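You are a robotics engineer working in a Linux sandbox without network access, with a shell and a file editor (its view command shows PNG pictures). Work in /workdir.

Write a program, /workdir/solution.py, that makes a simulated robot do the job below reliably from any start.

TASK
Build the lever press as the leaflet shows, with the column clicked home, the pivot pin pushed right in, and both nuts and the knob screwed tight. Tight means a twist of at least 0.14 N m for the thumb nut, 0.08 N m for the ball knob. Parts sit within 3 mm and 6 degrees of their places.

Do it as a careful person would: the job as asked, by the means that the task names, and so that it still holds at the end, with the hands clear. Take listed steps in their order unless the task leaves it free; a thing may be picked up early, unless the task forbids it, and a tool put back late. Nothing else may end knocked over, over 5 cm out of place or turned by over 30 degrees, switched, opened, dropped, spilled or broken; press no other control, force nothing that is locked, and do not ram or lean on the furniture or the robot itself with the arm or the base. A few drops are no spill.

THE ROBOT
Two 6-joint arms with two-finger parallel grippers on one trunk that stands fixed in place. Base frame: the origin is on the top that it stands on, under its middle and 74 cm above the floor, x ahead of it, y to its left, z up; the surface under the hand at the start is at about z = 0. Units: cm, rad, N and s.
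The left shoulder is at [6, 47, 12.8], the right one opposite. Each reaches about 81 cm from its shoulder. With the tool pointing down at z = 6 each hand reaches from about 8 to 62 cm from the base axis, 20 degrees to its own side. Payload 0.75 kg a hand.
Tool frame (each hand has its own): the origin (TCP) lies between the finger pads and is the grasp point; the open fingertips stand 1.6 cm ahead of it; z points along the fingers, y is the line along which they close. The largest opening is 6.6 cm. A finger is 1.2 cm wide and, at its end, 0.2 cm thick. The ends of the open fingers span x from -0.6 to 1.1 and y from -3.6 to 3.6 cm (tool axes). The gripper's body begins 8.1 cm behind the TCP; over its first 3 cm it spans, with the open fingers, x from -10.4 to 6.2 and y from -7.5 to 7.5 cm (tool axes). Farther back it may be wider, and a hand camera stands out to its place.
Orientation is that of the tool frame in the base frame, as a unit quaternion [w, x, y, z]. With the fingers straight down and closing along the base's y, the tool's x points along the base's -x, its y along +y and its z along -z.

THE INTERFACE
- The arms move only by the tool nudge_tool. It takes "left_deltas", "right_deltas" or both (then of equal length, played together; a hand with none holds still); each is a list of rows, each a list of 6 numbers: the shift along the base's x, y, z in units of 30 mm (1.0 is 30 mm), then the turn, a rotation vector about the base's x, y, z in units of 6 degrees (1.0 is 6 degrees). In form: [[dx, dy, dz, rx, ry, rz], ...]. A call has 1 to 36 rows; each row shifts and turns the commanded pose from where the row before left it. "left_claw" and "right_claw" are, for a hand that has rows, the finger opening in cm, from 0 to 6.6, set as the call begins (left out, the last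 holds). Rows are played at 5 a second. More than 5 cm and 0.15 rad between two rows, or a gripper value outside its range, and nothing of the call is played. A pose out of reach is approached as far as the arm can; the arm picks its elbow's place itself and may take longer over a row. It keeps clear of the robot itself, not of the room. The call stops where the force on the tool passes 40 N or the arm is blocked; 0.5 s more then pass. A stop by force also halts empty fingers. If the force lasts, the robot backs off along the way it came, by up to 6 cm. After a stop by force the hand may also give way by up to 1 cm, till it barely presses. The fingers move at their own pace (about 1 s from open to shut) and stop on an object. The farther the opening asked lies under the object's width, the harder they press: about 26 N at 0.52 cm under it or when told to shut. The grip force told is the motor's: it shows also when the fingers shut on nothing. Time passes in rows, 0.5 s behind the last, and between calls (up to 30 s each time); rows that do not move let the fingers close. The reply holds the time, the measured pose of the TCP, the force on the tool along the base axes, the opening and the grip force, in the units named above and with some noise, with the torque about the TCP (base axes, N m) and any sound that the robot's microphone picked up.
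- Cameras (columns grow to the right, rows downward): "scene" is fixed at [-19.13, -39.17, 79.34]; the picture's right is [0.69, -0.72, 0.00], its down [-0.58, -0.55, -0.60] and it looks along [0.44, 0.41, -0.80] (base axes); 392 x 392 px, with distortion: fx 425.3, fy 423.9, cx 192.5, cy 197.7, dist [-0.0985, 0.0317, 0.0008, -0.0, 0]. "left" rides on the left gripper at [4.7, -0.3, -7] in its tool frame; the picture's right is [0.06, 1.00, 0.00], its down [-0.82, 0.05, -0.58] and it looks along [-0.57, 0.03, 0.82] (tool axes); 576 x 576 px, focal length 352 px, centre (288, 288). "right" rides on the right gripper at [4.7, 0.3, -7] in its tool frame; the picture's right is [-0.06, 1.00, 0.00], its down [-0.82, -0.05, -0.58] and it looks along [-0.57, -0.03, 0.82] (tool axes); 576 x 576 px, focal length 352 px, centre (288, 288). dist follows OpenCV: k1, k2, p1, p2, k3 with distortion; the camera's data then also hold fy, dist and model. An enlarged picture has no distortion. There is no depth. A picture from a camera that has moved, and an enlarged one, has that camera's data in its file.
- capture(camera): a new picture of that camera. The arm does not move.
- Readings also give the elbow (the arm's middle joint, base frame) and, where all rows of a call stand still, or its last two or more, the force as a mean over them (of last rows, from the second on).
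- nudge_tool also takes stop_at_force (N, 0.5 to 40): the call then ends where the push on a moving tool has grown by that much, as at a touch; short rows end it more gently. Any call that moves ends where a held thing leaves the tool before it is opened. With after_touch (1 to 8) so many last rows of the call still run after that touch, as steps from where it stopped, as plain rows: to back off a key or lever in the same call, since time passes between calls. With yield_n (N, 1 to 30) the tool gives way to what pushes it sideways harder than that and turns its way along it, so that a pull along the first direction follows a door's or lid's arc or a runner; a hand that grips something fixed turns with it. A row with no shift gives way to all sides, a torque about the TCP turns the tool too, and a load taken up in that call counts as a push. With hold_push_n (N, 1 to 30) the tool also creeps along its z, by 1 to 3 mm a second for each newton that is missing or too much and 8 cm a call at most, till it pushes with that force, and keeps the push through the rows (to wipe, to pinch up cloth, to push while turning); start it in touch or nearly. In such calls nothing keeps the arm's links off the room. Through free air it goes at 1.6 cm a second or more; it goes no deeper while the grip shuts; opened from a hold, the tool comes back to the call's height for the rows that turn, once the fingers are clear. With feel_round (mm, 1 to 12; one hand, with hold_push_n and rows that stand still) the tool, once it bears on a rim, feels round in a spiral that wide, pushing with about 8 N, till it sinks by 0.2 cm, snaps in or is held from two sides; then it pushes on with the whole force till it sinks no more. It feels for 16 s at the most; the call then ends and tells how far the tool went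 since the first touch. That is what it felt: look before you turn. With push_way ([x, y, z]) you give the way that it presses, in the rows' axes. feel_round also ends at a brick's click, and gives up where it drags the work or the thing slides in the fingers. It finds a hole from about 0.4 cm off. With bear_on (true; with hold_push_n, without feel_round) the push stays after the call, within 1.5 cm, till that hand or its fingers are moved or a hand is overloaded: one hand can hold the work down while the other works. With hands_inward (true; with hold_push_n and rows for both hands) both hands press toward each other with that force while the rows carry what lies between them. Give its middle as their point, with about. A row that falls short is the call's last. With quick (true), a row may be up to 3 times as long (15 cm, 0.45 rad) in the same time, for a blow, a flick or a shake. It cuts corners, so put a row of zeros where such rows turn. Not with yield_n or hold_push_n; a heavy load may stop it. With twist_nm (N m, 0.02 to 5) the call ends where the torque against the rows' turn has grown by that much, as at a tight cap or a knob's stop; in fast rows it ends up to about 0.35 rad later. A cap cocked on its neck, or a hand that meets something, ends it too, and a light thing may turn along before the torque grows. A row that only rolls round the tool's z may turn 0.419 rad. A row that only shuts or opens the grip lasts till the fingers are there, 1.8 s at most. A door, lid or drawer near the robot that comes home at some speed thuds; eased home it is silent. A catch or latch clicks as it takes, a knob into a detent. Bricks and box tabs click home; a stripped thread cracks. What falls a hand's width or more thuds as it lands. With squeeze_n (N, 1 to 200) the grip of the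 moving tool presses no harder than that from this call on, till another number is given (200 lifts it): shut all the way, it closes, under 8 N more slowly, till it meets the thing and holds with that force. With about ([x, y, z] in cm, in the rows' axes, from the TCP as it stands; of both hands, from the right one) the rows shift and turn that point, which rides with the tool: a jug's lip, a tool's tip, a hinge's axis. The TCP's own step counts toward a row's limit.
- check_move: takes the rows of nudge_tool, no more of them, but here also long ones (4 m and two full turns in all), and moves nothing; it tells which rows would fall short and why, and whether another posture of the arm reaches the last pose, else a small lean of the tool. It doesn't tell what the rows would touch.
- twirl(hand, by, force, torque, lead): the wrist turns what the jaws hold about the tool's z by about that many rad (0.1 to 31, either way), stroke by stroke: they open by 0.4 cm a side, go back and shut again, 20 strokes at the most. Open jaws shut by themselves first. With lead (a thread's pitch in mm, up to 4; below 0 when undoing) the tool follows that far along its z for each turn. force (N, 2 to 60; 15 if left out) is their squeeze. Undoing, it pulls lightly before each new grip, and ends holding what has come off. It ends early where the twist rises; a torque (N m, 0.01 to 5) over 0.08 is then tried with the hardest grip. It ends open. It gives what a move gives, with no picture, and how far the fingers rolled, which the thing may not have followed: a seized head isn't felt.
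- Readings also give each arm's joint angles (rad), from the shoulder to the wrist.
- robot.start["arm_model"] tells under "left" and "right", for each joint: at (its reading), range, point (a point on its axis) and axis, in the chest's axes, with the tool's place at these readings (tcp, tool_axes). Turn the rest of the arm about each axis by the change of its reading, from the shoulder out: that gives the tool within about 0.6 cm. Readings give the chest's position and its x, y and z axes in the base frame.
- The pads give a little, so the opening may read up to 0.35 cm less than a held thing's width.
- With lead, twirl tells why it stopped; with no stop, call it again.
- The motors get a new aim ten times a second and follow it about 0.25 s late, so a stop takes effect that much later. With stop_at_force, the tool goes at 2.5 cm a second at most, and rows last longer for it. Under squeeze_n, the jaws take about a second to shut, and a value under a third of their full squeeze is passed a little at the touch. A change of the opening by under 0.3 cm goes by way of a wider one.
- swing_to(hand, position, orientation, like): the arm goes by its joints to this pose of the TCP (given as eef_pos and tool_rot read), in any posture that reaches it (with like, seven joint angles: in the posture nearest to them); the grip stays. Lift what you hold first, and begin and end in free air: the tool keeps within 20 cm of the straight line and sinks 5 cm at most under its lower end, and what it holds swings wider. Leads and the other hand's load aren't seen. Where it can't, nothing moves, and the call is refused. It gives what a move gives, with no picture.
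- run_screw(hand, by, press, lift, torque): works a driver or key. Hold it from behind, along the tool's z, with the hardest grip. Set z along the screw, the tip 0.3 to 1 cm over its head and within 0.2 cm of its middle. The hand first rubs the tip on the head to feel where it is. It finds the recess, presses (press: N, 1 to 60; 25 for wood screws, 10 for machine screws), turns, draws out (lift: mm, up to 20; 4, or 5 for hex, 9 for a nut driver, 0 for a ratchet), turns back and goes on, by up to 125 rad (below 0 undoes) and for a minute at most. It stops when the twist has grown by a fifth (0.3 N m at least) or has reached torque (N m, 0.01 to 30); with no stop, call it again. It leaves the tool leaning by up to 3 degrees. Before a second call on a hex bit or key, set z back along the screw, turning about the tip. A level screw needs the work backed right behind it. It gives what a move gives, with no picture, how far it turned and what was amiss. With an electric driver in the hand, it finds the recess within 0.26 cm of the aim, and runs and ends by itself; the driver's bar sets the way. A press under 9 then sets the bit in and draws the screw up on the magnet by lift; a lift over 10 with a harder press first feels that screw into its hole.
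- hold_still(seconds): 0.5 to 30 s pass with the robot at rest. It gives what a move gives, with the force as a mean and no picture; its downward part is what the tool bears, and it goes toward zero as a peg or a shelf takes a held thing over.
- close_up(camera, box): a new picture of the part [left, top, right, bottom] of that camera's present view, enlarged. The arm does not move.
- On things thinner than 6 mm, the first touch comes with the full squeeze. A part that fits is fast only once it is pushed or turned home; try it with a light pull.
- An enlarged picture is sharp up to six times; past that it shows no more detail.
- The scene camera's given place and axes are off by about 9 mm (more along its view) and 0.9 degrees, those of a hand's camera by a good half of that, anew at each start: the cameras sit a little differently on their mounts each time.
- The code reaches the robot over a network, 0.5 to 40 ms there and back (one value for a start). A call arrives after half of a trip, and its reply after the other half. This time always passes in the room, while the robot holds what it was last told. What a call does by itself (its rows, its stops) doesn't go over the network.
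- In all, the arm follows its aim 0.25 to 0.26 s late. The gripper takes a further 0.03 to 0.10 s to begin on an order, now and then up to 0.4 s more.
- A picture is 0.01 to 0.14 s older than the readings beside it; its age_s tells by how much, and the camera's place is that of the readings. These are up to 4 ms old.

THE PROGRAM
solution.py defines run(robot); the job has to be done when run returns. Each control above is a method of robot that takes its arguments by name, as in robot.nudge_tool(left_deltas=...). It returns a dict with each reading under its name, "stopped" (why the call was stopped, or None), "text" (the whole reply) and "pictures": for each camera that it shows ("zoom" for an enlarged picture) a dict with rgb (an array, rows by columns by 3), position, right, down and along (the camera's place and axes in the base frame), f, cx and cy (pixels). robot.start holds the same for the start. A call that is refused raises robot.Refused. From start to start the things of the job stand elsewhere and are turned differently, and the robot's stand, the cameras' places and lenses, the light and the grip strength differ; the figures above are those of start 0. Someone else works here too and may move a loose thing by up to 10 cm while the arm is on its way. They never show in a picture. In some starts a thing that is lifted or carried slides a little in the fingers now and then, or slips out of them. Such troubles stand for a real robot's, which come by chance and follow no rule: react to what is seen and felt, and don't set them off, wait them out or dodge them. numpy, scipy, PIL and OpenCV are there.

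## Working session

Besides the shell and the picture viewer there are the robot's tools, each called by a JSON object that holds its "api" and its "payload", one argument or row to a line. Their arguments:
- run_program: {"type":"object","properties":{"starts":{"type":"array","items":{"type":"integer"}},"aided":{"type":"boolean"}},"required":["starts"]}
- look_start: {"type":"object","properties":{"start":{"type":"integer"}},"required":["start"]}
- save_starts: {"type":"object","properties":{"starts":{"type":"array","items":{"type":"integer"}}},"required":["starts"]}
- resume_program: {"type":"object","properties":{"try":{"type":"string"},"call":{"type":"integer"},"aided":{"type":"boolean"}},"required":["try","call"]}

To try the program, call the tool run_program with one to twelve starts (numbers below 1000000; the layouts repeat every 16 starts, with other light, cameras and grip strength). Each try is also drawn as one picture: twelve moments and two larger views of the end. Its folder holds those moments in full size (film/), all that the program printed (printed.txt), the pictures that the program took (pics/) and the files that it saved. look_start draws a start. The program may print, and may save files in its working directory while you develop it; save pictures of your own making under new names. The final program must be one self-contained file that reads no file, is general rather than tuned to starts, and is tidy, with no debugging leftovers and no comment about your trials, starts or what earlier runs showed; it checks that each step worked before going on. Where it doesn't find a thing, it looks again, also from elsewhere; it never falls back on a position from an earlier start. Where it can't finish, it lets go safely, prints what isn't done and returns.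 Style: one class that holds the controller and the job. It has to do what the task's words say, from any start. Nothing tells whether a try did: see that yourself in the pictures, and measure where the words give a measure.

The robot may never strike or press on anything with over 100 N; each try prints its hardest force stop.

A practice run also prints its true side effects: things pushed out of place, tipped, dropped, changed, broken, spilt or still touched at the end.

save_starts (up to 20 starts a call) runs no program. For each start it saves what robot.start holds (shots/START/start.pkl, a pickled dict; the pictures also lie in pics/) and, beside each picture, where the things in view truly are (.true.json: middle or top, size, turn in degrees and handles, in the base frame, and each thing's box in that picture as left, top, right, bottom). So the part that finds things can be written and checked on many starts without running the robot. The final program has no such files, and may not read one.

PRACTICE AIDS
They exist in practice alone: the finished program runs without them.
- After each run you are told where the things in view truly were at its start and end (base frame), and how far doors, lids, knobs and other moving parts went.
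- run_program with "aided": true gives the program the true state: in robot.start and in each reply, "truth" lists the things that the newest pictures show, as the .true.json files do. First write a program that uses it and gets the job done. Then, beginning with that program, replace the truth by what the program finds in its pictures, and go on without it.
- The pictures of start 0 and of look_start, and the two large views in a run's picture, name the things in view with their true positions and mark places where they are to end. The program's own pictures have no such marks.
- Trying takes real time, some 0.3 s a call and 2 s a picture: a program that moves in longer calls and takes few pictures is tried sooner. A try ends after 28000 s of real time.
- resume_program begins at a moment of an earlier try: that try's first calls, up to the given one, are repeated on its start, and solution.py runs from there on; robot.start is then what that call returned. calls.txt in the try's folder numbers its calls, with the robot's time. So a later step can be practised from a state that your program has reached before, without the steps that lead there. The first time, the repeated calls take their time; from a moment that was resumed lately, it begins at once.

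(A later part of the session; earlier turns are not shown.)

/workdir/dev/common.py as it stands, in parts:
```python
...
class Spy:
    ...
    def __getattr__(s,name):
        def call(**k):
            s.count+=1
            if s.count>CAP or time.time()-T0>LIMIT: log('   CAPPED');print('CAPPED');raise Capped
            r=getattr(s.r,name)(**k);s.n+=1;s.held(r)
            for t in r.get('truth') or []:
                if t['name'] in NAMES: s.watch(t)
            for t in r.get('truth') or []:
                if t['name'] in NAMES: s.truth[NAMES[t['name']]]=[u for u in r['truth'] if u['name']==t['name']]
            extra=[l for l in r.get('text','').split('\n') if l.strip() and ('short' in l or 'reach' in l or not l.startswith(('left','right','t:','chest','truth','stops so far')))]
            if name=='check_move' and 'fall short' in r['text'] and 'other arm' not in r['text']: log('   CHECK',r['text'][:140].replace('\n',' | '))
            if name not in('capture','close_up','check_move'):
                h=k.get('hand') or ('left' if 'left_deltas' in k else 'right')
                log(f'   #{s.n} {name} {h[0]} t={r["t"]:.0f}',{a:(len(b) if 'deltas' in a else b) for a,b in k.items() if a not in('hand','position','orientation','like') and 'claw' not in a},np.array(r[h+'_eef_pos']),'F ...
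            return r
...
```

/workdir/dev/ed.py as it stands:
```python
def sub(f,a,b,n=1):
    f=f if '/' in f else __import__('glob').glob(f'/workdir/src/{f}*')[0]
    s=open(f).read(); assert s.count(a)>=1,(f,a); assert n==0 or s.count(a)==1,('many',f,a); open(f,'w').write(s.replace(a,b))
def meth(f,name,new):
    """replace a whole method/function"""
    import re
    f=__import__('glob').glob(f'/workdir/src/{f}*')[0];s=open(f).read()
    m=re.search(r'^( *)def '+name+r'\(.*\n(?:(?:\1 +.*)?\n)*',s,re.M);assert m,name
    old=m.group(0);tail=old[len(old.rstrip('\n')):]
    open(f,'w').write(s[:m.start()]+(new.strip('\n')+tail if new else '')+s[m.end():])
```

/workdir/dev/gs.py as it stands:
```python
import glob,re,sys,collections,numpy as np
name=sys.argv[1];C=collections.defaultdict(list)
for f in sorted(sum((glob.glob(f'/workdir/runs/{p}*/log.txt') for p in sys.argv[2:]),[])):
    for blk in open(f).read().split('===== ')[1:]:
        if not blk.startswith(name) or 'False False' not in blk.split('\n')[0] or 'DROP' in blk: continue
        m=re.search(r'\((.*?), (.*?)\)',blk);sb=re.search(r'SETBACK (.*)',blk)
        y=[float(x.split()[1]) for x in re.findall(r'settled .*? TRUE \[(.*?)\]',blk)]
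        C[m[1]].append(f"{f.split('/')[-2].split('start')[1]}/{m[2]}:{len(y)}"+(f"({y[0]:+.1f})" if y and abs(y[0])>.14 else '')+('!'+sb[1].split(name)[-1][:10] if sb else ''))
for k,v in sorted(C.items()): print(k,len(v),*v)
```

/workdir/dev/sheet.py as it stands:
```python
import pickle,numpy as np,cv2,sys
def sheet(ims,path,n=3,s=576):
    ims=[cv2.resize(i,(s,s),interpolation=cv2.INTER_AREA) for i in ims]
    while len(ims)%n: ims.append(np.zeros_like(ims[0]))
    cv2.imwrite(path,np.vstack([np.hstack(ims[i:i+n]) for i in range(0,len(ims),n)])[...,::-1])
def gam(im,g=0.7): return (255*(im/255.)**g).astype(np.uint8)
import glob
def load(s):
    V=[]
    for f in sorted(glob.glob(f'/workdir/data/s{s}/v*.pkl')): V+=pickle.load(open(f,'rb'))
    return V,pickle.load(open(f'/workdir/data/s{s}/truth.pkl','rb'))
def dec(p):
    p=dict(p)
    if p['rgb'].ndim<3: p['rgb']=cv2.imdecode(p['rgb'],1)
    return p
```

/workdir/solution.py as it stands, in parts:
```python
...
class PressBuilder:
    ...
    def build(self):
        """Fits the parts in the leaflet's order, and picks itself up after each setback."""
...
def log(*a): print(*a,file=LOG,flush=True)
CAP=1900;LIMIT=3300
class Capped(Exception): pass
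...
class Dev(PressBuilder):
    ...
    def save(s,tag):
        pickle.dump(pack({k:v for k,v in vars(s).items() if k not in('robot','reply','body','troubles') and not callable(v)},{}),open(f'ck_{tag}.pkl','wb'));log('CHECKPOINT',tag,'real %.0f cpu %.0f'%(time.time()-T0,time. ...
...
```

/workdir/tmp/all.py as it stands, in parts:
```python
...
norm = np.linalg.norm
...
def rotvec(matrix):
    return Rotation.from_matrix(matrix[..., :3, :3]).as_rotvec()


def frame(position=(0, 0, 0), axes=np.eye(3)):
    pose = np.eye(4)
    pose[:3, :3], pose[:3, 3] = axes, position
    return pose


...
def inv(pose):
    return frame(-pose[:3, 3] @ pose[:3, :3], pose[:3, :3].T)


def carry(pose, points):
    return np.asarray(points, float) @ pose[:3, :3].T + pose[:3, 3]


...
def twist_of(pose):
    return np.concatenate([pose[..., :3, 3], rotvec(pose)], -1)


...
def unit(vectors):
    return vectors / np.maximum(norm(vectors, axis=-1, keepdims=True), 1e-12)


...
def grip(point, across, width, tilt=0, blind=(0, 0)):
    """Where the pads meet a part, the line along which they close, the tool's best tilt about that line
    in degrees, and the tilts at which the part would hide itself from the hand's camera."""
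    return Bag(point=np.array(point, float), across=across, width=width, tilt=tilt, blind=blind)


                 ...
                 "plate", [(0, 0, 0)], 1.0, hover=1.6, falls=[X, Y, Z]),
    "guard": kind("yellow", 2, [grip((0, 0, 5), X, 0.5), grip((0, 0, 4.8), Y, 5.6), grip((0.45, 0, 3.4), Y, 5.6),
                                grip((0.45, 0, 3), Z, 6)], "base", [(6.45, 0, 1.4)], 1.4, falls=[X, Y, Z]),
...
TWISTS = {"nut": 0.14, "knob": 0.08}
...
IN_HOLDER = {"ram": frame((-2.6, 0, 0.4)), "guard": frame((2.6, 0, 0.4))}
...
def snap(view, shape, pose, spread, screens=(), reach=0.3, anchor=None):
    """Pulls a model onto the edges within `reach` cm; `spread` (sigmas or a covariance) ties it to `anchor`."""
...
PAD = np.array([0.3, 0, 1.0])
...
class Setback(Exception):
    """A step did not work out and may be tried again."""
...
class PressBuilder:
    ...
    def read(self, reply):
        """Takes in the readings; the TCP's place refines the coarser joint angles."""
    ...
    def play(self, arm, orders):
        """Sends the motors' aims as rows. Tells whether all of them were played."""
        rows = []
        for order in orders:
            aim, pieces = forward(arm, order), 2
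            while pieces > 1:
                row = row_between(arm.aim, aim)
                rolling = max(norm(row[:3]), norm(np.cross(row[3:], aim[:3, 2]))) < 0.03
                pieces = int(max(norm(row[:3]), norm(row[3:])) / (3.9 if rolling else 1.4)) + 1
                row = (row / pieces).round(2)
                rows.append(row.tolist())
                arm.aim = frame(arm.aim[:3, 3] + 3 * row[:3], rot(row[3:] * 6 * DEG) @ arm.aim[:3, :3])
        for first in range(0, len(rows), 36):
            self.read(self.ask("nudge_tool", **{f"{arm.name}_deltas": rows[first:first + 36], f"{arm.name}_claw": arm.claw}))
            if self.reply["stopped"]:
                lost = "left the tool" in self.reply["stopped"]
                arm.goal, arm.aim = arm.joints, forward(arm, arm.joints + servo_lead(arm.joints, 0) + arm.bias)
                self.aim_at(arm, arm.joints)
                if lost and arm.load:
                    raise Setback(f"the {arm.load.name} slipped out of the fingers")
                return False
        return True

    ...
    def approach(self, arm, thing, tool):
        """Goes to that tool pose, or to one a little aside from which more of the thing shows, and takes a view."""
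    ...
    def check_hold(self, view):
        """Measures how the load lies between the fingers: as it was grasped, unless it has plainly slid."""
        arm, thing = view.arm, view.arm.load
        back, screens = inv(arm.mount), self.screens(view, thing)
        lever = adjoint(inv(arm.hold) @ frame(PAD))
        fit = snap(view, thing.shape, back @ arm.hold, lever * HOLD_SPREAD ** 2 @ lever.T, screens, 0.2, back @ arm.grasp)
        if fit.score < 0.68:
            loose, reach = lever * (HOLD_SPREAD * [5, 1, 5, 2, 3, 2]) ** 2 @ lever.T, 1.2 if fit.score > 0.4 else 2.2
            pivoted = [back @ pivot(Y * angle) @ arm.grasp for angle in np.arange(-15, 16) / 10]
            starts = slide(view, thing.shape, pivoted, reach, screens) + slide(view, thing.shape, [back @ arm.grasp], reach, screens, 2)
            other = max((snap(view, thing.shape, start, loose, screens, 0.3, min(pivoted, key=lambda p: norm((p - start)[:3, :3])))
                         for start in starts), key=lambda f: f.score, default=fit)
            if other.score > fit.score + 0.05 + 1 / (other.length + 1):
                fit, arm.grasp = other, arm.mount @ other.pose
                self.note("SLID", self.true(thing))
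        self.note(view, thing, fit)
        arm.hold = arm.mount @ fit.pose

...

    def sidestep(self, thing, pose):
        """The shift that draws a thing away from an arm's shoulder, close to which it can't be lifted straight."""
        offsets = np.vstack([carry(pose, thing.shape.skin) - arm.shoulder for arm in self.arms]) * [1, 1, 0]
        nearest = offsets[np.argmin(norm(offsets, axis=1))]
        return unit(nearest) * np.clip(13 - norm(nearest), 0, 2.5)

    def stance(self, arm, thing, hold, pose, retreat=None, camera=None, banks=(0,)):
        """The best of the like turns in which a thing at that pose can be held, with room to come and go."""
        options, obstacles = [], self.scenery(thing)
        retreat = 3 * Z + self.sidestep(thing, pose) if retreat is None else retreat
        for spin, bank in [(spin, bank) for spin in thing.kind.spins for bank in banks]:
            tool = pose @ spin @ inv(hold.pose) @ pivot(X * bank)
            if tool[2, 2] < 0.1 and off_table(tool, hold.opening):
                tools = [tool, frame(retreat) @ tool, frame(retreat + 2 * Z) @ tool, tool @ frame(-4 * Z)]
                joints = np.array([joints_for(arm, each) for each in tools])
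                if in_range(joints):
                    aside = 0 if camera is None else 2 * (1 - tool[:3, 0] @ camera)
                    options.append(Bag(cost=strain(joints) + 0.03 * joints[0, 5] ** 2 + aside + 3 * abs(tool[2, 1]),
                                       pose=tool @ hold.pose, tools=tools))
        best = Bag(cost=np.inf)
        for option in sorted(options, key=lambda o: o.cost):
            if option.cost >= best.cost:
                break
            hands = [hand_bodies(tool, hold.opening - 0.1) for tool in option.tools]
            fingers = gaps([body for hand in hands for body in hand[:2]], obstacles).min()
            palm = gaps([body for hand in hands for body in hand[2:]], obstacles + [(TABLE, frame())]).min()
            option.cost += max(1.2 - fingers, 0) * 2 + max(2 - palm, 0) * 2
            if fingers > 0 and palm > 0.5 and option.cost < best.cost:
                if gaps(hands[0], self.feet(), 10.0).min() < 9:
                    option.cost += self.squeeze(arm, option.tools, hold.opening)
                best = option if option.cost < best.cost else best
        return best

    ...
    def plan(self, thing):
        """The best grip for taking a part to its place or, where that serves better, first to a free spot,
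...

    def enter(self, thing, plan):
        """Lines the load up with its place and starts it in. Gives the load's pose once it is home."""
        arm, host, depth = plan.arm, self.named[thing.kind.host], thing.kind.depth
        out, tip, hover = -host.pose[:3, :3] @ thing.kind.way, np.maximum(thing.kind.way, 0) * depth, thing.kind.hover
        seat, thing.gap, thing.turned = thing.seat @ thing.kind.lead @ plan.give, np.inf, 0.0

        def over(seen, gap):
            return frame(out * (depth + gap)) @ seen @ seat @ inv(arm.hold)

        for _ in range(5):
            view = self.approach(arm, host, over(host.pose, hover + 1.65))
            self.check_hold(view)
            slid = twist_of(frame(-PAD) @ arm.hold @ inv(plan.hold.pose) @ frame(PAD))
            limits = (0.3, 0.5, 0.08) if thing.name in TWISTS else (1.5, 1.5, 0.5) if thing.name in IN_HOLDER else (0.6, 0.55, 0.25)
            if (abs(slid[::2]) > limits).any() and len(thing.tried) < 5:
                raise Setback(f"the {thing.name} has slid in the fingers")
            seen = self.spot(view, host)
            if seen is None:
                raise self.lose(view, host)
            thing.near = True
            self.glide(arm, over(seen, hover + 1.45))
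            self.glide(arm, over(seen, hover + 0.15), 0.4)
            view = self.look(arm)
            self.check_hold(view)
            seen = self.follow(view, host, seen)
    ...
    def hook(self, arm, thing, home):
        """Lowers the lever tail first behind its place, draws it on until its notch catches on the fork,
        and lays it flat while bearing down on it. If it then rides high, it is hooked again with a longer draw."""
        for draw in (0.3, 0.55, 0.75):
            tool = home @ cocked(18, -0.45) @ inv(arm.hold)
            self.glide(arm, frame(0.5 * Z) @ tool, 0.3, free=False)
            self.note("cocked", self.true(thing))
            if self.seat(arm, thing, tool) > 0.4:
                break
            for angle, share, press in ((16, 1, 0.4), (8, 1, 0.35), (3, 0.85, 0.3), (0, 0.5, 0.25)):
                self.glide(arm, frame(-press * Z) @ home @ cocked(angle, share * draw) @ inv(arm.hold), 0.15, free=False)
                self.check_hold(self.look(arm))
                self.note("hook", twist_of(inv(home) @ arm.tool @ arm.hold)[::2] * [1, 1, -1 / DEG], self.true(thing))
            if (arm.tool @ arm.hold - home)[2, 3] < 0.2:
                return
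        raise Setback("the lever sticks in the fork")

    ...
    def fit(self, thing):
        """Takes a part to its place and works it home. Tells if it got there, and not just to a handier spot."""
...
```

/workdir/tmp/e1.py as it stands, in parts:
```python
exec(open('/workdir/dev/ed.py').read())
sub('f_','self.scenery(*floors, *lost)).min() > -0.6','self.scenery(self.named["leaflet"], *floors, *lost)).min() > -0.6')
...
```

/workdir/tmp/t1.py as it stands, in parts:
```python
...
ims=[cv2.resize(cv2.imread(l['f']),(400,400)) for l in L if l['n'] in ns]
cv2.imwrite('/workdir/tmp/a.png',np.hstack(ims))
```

```bash
cd /workdir && python3 - <<'E'
exec(open('/workdir/dev/ed.py').read())
sub('f_','''            other = max((snap(view, thing.shape, start, loose, screens, 0.3, min(pivoted, key=lambda p: norm((p - start)[:3, :3])))
                         for start in starts), key=lambda f: f.score, default=fit)
''','''            others = [snap(view, thing.shape, start, loose, screens, 0.3, min(pivoted, key=lambda p: norm((p - start)[:3, :3])))
                      for start in starts]
            for other in others:
                other.score -= 0.15 * norm(rotvec(inv(fit.pose) @ other.pose)) ** 2  # A wide swing takes more proof.
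            other = max(others, key=lambda f: f.score, default=fit)
''')
sub('b_','[grip((0, 0, 5), X, 0.5), grip((0, 0, 4.8), Y, 5.6),','[grip((0, 0, 4.8), Y, 5.6), grip((0, 0, 5), X, 0.5),')
E
python3 dev/gs.py lever 06 07 | cut -c1-900; python3 dev/gs.py spring 06 07 | cut -c1-1200;  python3 dev/gs.py nest 06 07 | cut -c1-1200
```

```text
0 60 34/8:1 39/8:1 44/16:1 48/0:1 49/8:1 51/8:1 53/8:1 54/16:1 56/8:1 57/8:1 50/8:1 52/0:0! has slid  52/-8:1 55/8:0! slipped o 55/0:1! has turne 55/-8:0! slipped o 55/0:1 59/8:1 60/16:1 61/0:1 62/-8:1 63/16:1 64/0:1 65/0:1 67/0:1 104/8:1 111/16:1(+0.1) 66/8:1 68/0:1 69/8:0! slipped o 69/0:1 70/16:1 72/8:1 73/8:1 80/0:1 81/-8:1 82/8:1 83/0:1 1601/0:1 1603/0:1 1606/16:1 1610/8:1 1614/0:1 1600/0:1 1605/0:1 1607/0:1 1611/8:1 1615/16:1(+0.2) 1808/0:1 1809/8:1 1810/8:1 1811/0:1 1812/0:1 1813/8:1! is not ho 1814/16:0! slipped o 1815/8:1(+0.1) 1820/16:1 1821/0:1 1822/-8:1 1823/16:1
1 6 58/80:1 1602/80:2 1604/80:1 1607/80:3(+0.2)! is not ho 1814/80:4(+0.2)! sticks in 1814/80:1
0 62 34/0:2 39/0:1 44/-8:1 48/-8:1 49/-8:1 51/8:1 53/0:1 54/0:1 56/0:1 57/0:1 50/0:1 52/0:1 55/0:1 58/-16:1 59/-8:1 60/-8:1 61/0:1 62/0:1 63/-8:1 64/8:1 65/-8:1 67/0:1 104/0:1 111/-8:1 66/0:1 68/0:2 69/0:1(-0.1) 70/0:2 72/-8:5! would not 72/0:1 73/0:1 80/-8:1 81/-8:1 82/0:1 83/8:0! has slid  83/0:1 1601/0:1 1603/-8:1 1606/0:1 1610/0:0! has slid  1610/-8:1 1614/0:5! would not 1614/-8:1 1600/-8:1 1602/-8:1 1605/0:1 1607/-8:1(-0.2) 1611/-8:1 1613/0:1 1615/-8:1 1808/-8:1 1809/-8:1 1810/0:1 1811/8:1 1812/0:1 1813/0:1 1814/0:1 1815/0:1 1820/-8:1 1821/0:1 1822/0:1 1823/-8:1
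1 1 1604/70:1
0 68 34/-8:1 36/-8:1 39/0:1 43/0:0! slipped o 44/8:1 48/0:1 49/-8:1 51/0:1 53/0:1 54/0:1 56/0:1 57/-8:1 50/-8:1 52/0:1 55/0:1 58/0:1 59/0:1 60/8:2(+0.3)! has slid  60/0:0! is not wh 60/0:1 61/0:1 62/0:1 63/0:1 64/0:1 65/-8:0! slipped o 65/0:1 67/0:1 104/0:1 111/0:1 66/-8:1 68/-8:1 69/0:1(-0.1) 70/0:1 72/0:1 73/-8:1 80/0:1 81/-16:1 82/-8:1 83/0:1 1601/0:1 1603/0:1 1606/0:1 1610/0:1 1614/0:1 1600/0:1 1602/0:1 1604/0:1 1605/0:1 1607/0:1 1609/-8:1 1611/0:1 1612/8:1 1613/0:1 1615/0:1 1808/0:1 1809/-8:1 1810/-8:1 1811/0:1 1812/0:1 1813/-8:1(-0.1) 1814/0:1 1815/0:1 1820/8:1! has turne 1820/0:1 1821/0:0! is not wh 1821/0:1 1822/0:1 1823/0:1
```

```bash
cd /workdir && python3 - <<'E'
exec(open('/workdir/dev/ed.py').read())
sub('g_','aside + 3 * abs(tool[2, 1]),','aside + 15 * tool[2, 1] ** 2,')
import sys,glob;sys.path.insert(0,'/workdir/dev')
from sheet import *
d='/workdir/runs/075_start1814'
F=[f for f in sorted(glob.glob(d+'/v*.jpg')) if 135<=int(f[-8:-4])<=155];print(F)
sheet([cv2.imread(f)[...,::-1] for f in (F[0],F[-2],F[-1])],'/workdir/tmp/a.png',3,480)
E
for r in 075_start1814 065_start70; do grep -m1 -A22 "===== plate" runs/$r/log.txt | grep -v CHECK | cut -c1-130 | sed 's/nudge_tool//; s/left_deltas//'; done
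```

```text
['/workdir/runs/075_start1814/v0147.jpg', '/workdir/runs/075_start1814/v0150.jpg', '/workdir/runs/075_start1814/v0152.jpg', '/workdir/runs/075_start1814/v0155.jpg']
   ===== plate left 3.8 (0, 8) False False
   #143  l t=132 {'': 2} [21.98 37.57 26.92] F [-0.6  0.6 -2.4] w 5.48 0 
   #145  l t=140 {'': 36} [-12.55  34.3    6.73] F [-0.1 -2.4  7.9] w 5.48 0 
   #146  l t=140 {'': 1} [-12.54  34.31   6.71] F [ 0.5 -2.4  7.7] w 5.48 0 
  fit#147 plate  0.74 len 87 [0.05 0.03 0.08] [-0.01  0.56  0.25]
   #148  l t=142 {'': 3} [-12.43  34.61   5.86] F [-0.2 -2.5  8. ] w 5.48 0 
   #149  l t=143 {'': 5} [-12.6   34.82   3.81] F [-0.7 -2.2  7.4] w 5.48 0 
  fit#150 plate  0.73 len 86 [-0.   -0.01  0.03] [-0.07  0.08 -0.13]
   #151  l t=145 {'': 6} [-12.81  35.04   1.94] F [ 0.2 -2.8  7.8] w 5.48 0 
  fit#152 plate  0.75 len 84 [-0.    0.01  0.03] [-0.08 -0.11  0.05]
   took [-0.08 -0.12  0.07] 5.48
   #153  l t=146 {'': 4} [-12.84  35.12   1.88] F [ 1.2  0.9 10.5] w 3.98 20 
   #154  l t=148 {'': 7} [-12.4   35.39   6.01] F [ -1.9  -3.2 -17.1] w 3.98 20 
   SLID TRUE [ 14.4  -46.14   2.7 ] yaw 2 tilt 25 z [2.2, 6.9] base [20.5, -0.4] -158 0
  fit#155 plate held 0.76 len 88 [-0.   -0.26 -0.05] [-25.07   0.23   0.66]
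   #159  l t=157 {'': 36} [18.71  2.12 12.02] F [-8.  32.2 -7.7] w 3.98 20 
   #160  l t=158 {'': 8} [19.27 -0.02  8.49] F [  9.4 -30.4  -5.4] w 3.98 20 stopped in row 4 (left hand): th
   #161 swing_to l t=159 {} [19.3   0.    8.78] F [-8.1 25.6 -6.7] w 3.98 20 
   #162  l t=160 {'': 24} [18.74  0.33  8.93] F [ 10.1 -33.3   0.5] w 3.98 20 stopped in row 7 (left hand): t
   #163 swing_to l t=161 {} [18.79  0.36  8.83] F [-0.3 -0.7 -2.3] w 3.98 20 
   SETBACK the left arm was stopped on its way
   #164 swing_to l t=162 {} [18.84  0.33  8.63] F [  7.6 -28.    1.6] w 3.98 20 
   #165  l t=163 {'': 4} [18.85  0.34  8.63] F [  6.1 -25.2   1.4] w 3.98 20 
   ===== plate left 3.8 (0, 8) False False
   #143  l t=131 {'': 2} [22.12 37.73 27.1 ] F [-1.4 -0.3 -1.5] w 5.5 0 
   #145  l t=139 {'': 36} [-12.58  34.63   6.7 ] F [-0.7 -3.7  7.9] w 5.5 0 
   #146  l t=140 {'': 2} [-12.57  34.64   6.68] F [ 0.  -0.3  6.6] w 5.5 0 
  fit#147 plate  0.70 len 87 [-0.01 -0.    0.14] [0.18 0.46 0.13]
   #148  l t=141 {'': 3} [-12.5   34.7    5.83] F [ 1.4 -1.   6.4] w 5.5 0 
   #149  l t=143 {'': 5} [-12.67  34.87   3.85] F [-0.4 -3.3  8. ] w 5.5 0 
  fit#150 plate  0.79 len 86 [ 0.05 -0.    0.  ] [ 0.08 -0.03 -0.1 ]
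   #151  l t=144 {'': 6} [-12.7   35.17   1.91] F [-0.6 -2.6  8.2] w 5.5 0 
  fit#152 plate  0.79 len 85 [0.   0.02 0.02] [-0.03 -0.14  0.  ]
   #153  l t=146 {'': 4} [-12.72  35.2    1.88] F [ 0.5  1.  11. ] w 3.94 27 
   took [0.01 0.05 0.01] 3.94
   #154  l t=148 {'': 7} [-13.    34.95   6.46] F [ -6.8  -3.2 -16.5] w 3.94 27 
   SLID TRUE [ 15.14 -45.9    3.1 ] yaw 3 tilt 18 z [3.1, 6.9] base [20.5, -0.4] -158 0
  fit#155 plate held 0.80 len 87 [-0.02 -0.2  -0.03] [-17.84   0.95   0.92]
   #157  l t=156 {'': 36} [21.88  0.61  6.95] F [-10.7  27.5  -3.4] w 3.95 26 
   #158  l t=157 {'': 1} [21.96  0.57  6.93] F [-5.4 16.8 -2.1] w 3.95 27 
  fit#159 plate held 0.78 len 87 [-0.   -0.07 -0.04] [-5.17  0.86 -0.35]
   SETBACK the plate has slid in the fingers
   #160 swing_to l t=158 {} [21.91  0.62  6.97] F [-5.7 16.3 -6.9] w 3.95 27 
   #161  l t=159 {'': 4} [21.92  0.61  6.98] F [-0.1  2.2 -3.4] w 3.95 27 
   #162  l t=160 {'': 2} [21.86  0.71  7.03] F [-6.6 19.1 -7.2] w 3.95 27 
   #168  l t=168 {'': 36} [ 5.73 12.22 16.08] F [-0.5 -2.1  4.9] w 3.95 26 
```

View /workdir/tmp/a.png

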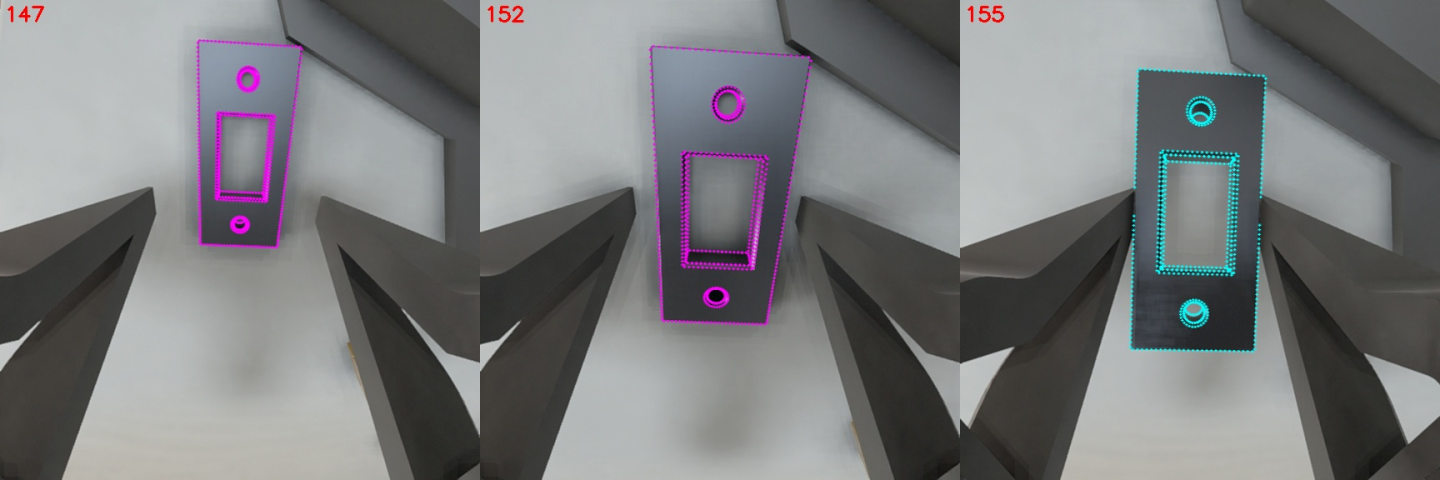

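```bash
cd /workdir && python3 - <<'E'
exec(open('/workdir/dev/ed.py').read())
meth('g_','sidestep','''
    def sidestep(self, thing, pose):
        """The shift that draws a thing away from an arm's foot or the bracket behind it, close to which it can't be lifted straight."""
        spots = np.array([arm.shoulder - behind * X for arm in self.arms for behind in (0, 12, 17)])
        offsets = (carry(pose, thing.shape.skin)[:, None] - spots) * [1, 1, 0]
        lacking = [13, 8.5, 8] * 2 - norm(offsets, axis=2)
        return unit(offsets.reshape(-1, 3)[lacking.argmax()]) * np.clip(lacking.max(), 0, 2.5)
''')
sub('g_','''            view = self.approach(arm, host, over(host.pose, hover + 1.65))
            self.check_hold(view)
            slid = twist_of(frame(-PAD) @ arm.hold @ inv(plan.hold.pose) @ frame(PAD))
            limits = (0.3, 0.5, 0.08) if thing.name in TWISTS else (1.5, 1.5, 0.5) if thing.name in IN_HOLDER else (0.6, 0.55, 0.25)
            if (abs(slid[::2]) > limits).any() and len(thing.tried) < 5:
                raise Setback(f"the {thing.name} has slid in the fingers")
''','''            self.judge_hold(thing, plan)
            self.check_hold(view := self.approach(arm, host, over(host.pose, hover + 1.65)))
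            self.judge_hold(thing, plan)
''')
sub('g_','''    def enter(self, thing, plan):''','''    def judge_hold(self, thing, plan):
        """Calls for a fresh grip if the load has slid too far from the planned one."""
        slid = twist_of(frame(-PAD) @ plan.arm.hold @ inv(plan.hold.pose) @ frame(PAD))
        limits = (0.3, 0.5, 0.08) if thing.name in TWISTS else (1.5, 1.5, 0.5) if thing.name in IN_HOLDER else (0.6, 0.55, 0.25)
        if (abs(slid[::2]) > limits).any() and len(thing.tried) < 5:
            raise Setback(f"the {thing.name} has slid in the fingers")

    def enter(self, thing, plan):''')
E
python3 build.py; for r in 072_start1614; do grep -m1 -A75 "===== spring" runs/$r/log.txt | grep "settled\|entered\|held\|fit.*head" | cut -c1-120 | head -24; done
```

```text
UNUSED __init__
UNUSED run
  fit#891 spring held 0.62 len 10 [ 0.03 -0.09 -0.05] [-1.22  0.08  0.07]
  fit#897 spring held 0.70 len 10 [-0.01  0.19  0.09] [4.33 0.11 0.  ]
  fit#917 spring held 0.74 len 14 [0.01 0.01 0.09] [-1.89  0.71 -0.03]
  fit#921 spring held 0.73 len 14 [-0.   -0.02 -0.03] [ 0.15  0.04 -0.03]
  fit#921 head  0.82 len 46 [-0.08  0.   -0.08] [0.03 0.39 0.07]
  fit#924 spring held 0.72 len 14 [-0.    0.05  0.08] [ 0.2  -0.16  0.02]
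  fit#924 head  0.78 len 34 [-0.02 -0.03  0.02] [-0.05  0.28 -0.04]
   settled [-0.03 -0.02  0.82] TRUE [-0.09  0.04  0.5 ] yaw -126 tilt 1 z [14.0, 16.3] base [15.7, -0.9] -110 0
   entered [-0.11  0.02  0.28] TRUE [-0.15 -0.09 -0.1 ] yaw -126 tilt 1 z [13.5, 15.7] base [15.7, -0.9] -110 0
   entered [-0.04 -0.01  0.29] TRUE [-0.18  0.01 -0.1 ] yaw -126 tilt 1 z [13.5, 15.7] base [15.7, -0.9] -110 0
  fit#932 spring held 0.71 len 13 [ 0.    0.01 -0.04] [ 0.64 -0.1   0.  ]
   entered [-0.04 -0.    0.25] TRUE [-0.18  0.01 -0.1 ] yaw -126 tilt 1 z [13.5, 15.7] base [15.7, -0.9] -110 0
  fit#936 spring held 0.68 len 14 [ 0.   -0.03 -0.01] [-0.75 -0.04 -0.02]
  fit#936 head  0.80 len 46 [-0.06 -0.03 -0.08] [0.06 0.41 0.07]
  fit#939 spring held 0.73 len 14 [-0.    0.02  0.04] [0.3  0.15 0.02]
  fit#939 head  0.78 len 36 [ 0.01 -0.03  0.02] [-0.02  0.32 -0.19]
   settled [0.02 0.01 0.86] TRUE [-0.18  0.01  0.5 ] yaw -126 tilt 1 z [14.1, 16.3] base [15.7, -0.9] -110 0
   entered [0.01 0.02 0.25] TRUE [-0.18  0.01 -0.1 ] yaw -126 tilt 1 z [13.5, 15.7] base [15.7, -0.9] -110 0
   entered [0.01 0.02 0.26] TRUE [-0.09  0.04 -0.1 ] yaw -126 tilt 0 z [13.5, 15.7] base [15.7, -0.8] -110 0
  fit#949 spring held 0.74 len 12 [0.01 0.01 0.01] [ 0.24 -0.11 -0.01]
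```

```bash
cd /workdir && cat > dev/fh.py <<'E'
def run(robot):
    b=Dev(robot);sv=b.survey;b.survey=lambda:(sv(),b.save('survey'));b.troubles=b.troubles[:2]
    try: b.build()
    except Exception: log(traceback.format_exc());print('CRASH')
    b.save('end')
E
python3 build.py fh && sed -i 's/for draw in (0.3, 0.55, 0.75):/for draw in (-0.3, 0.55, 0.75):/; s/^CAP=1900;LIMIT=3300/CAP=2600;LIMIT=3600/' solution.py && grep -c "in (-0.3, 0.55" solution.py
```

```text
1
```

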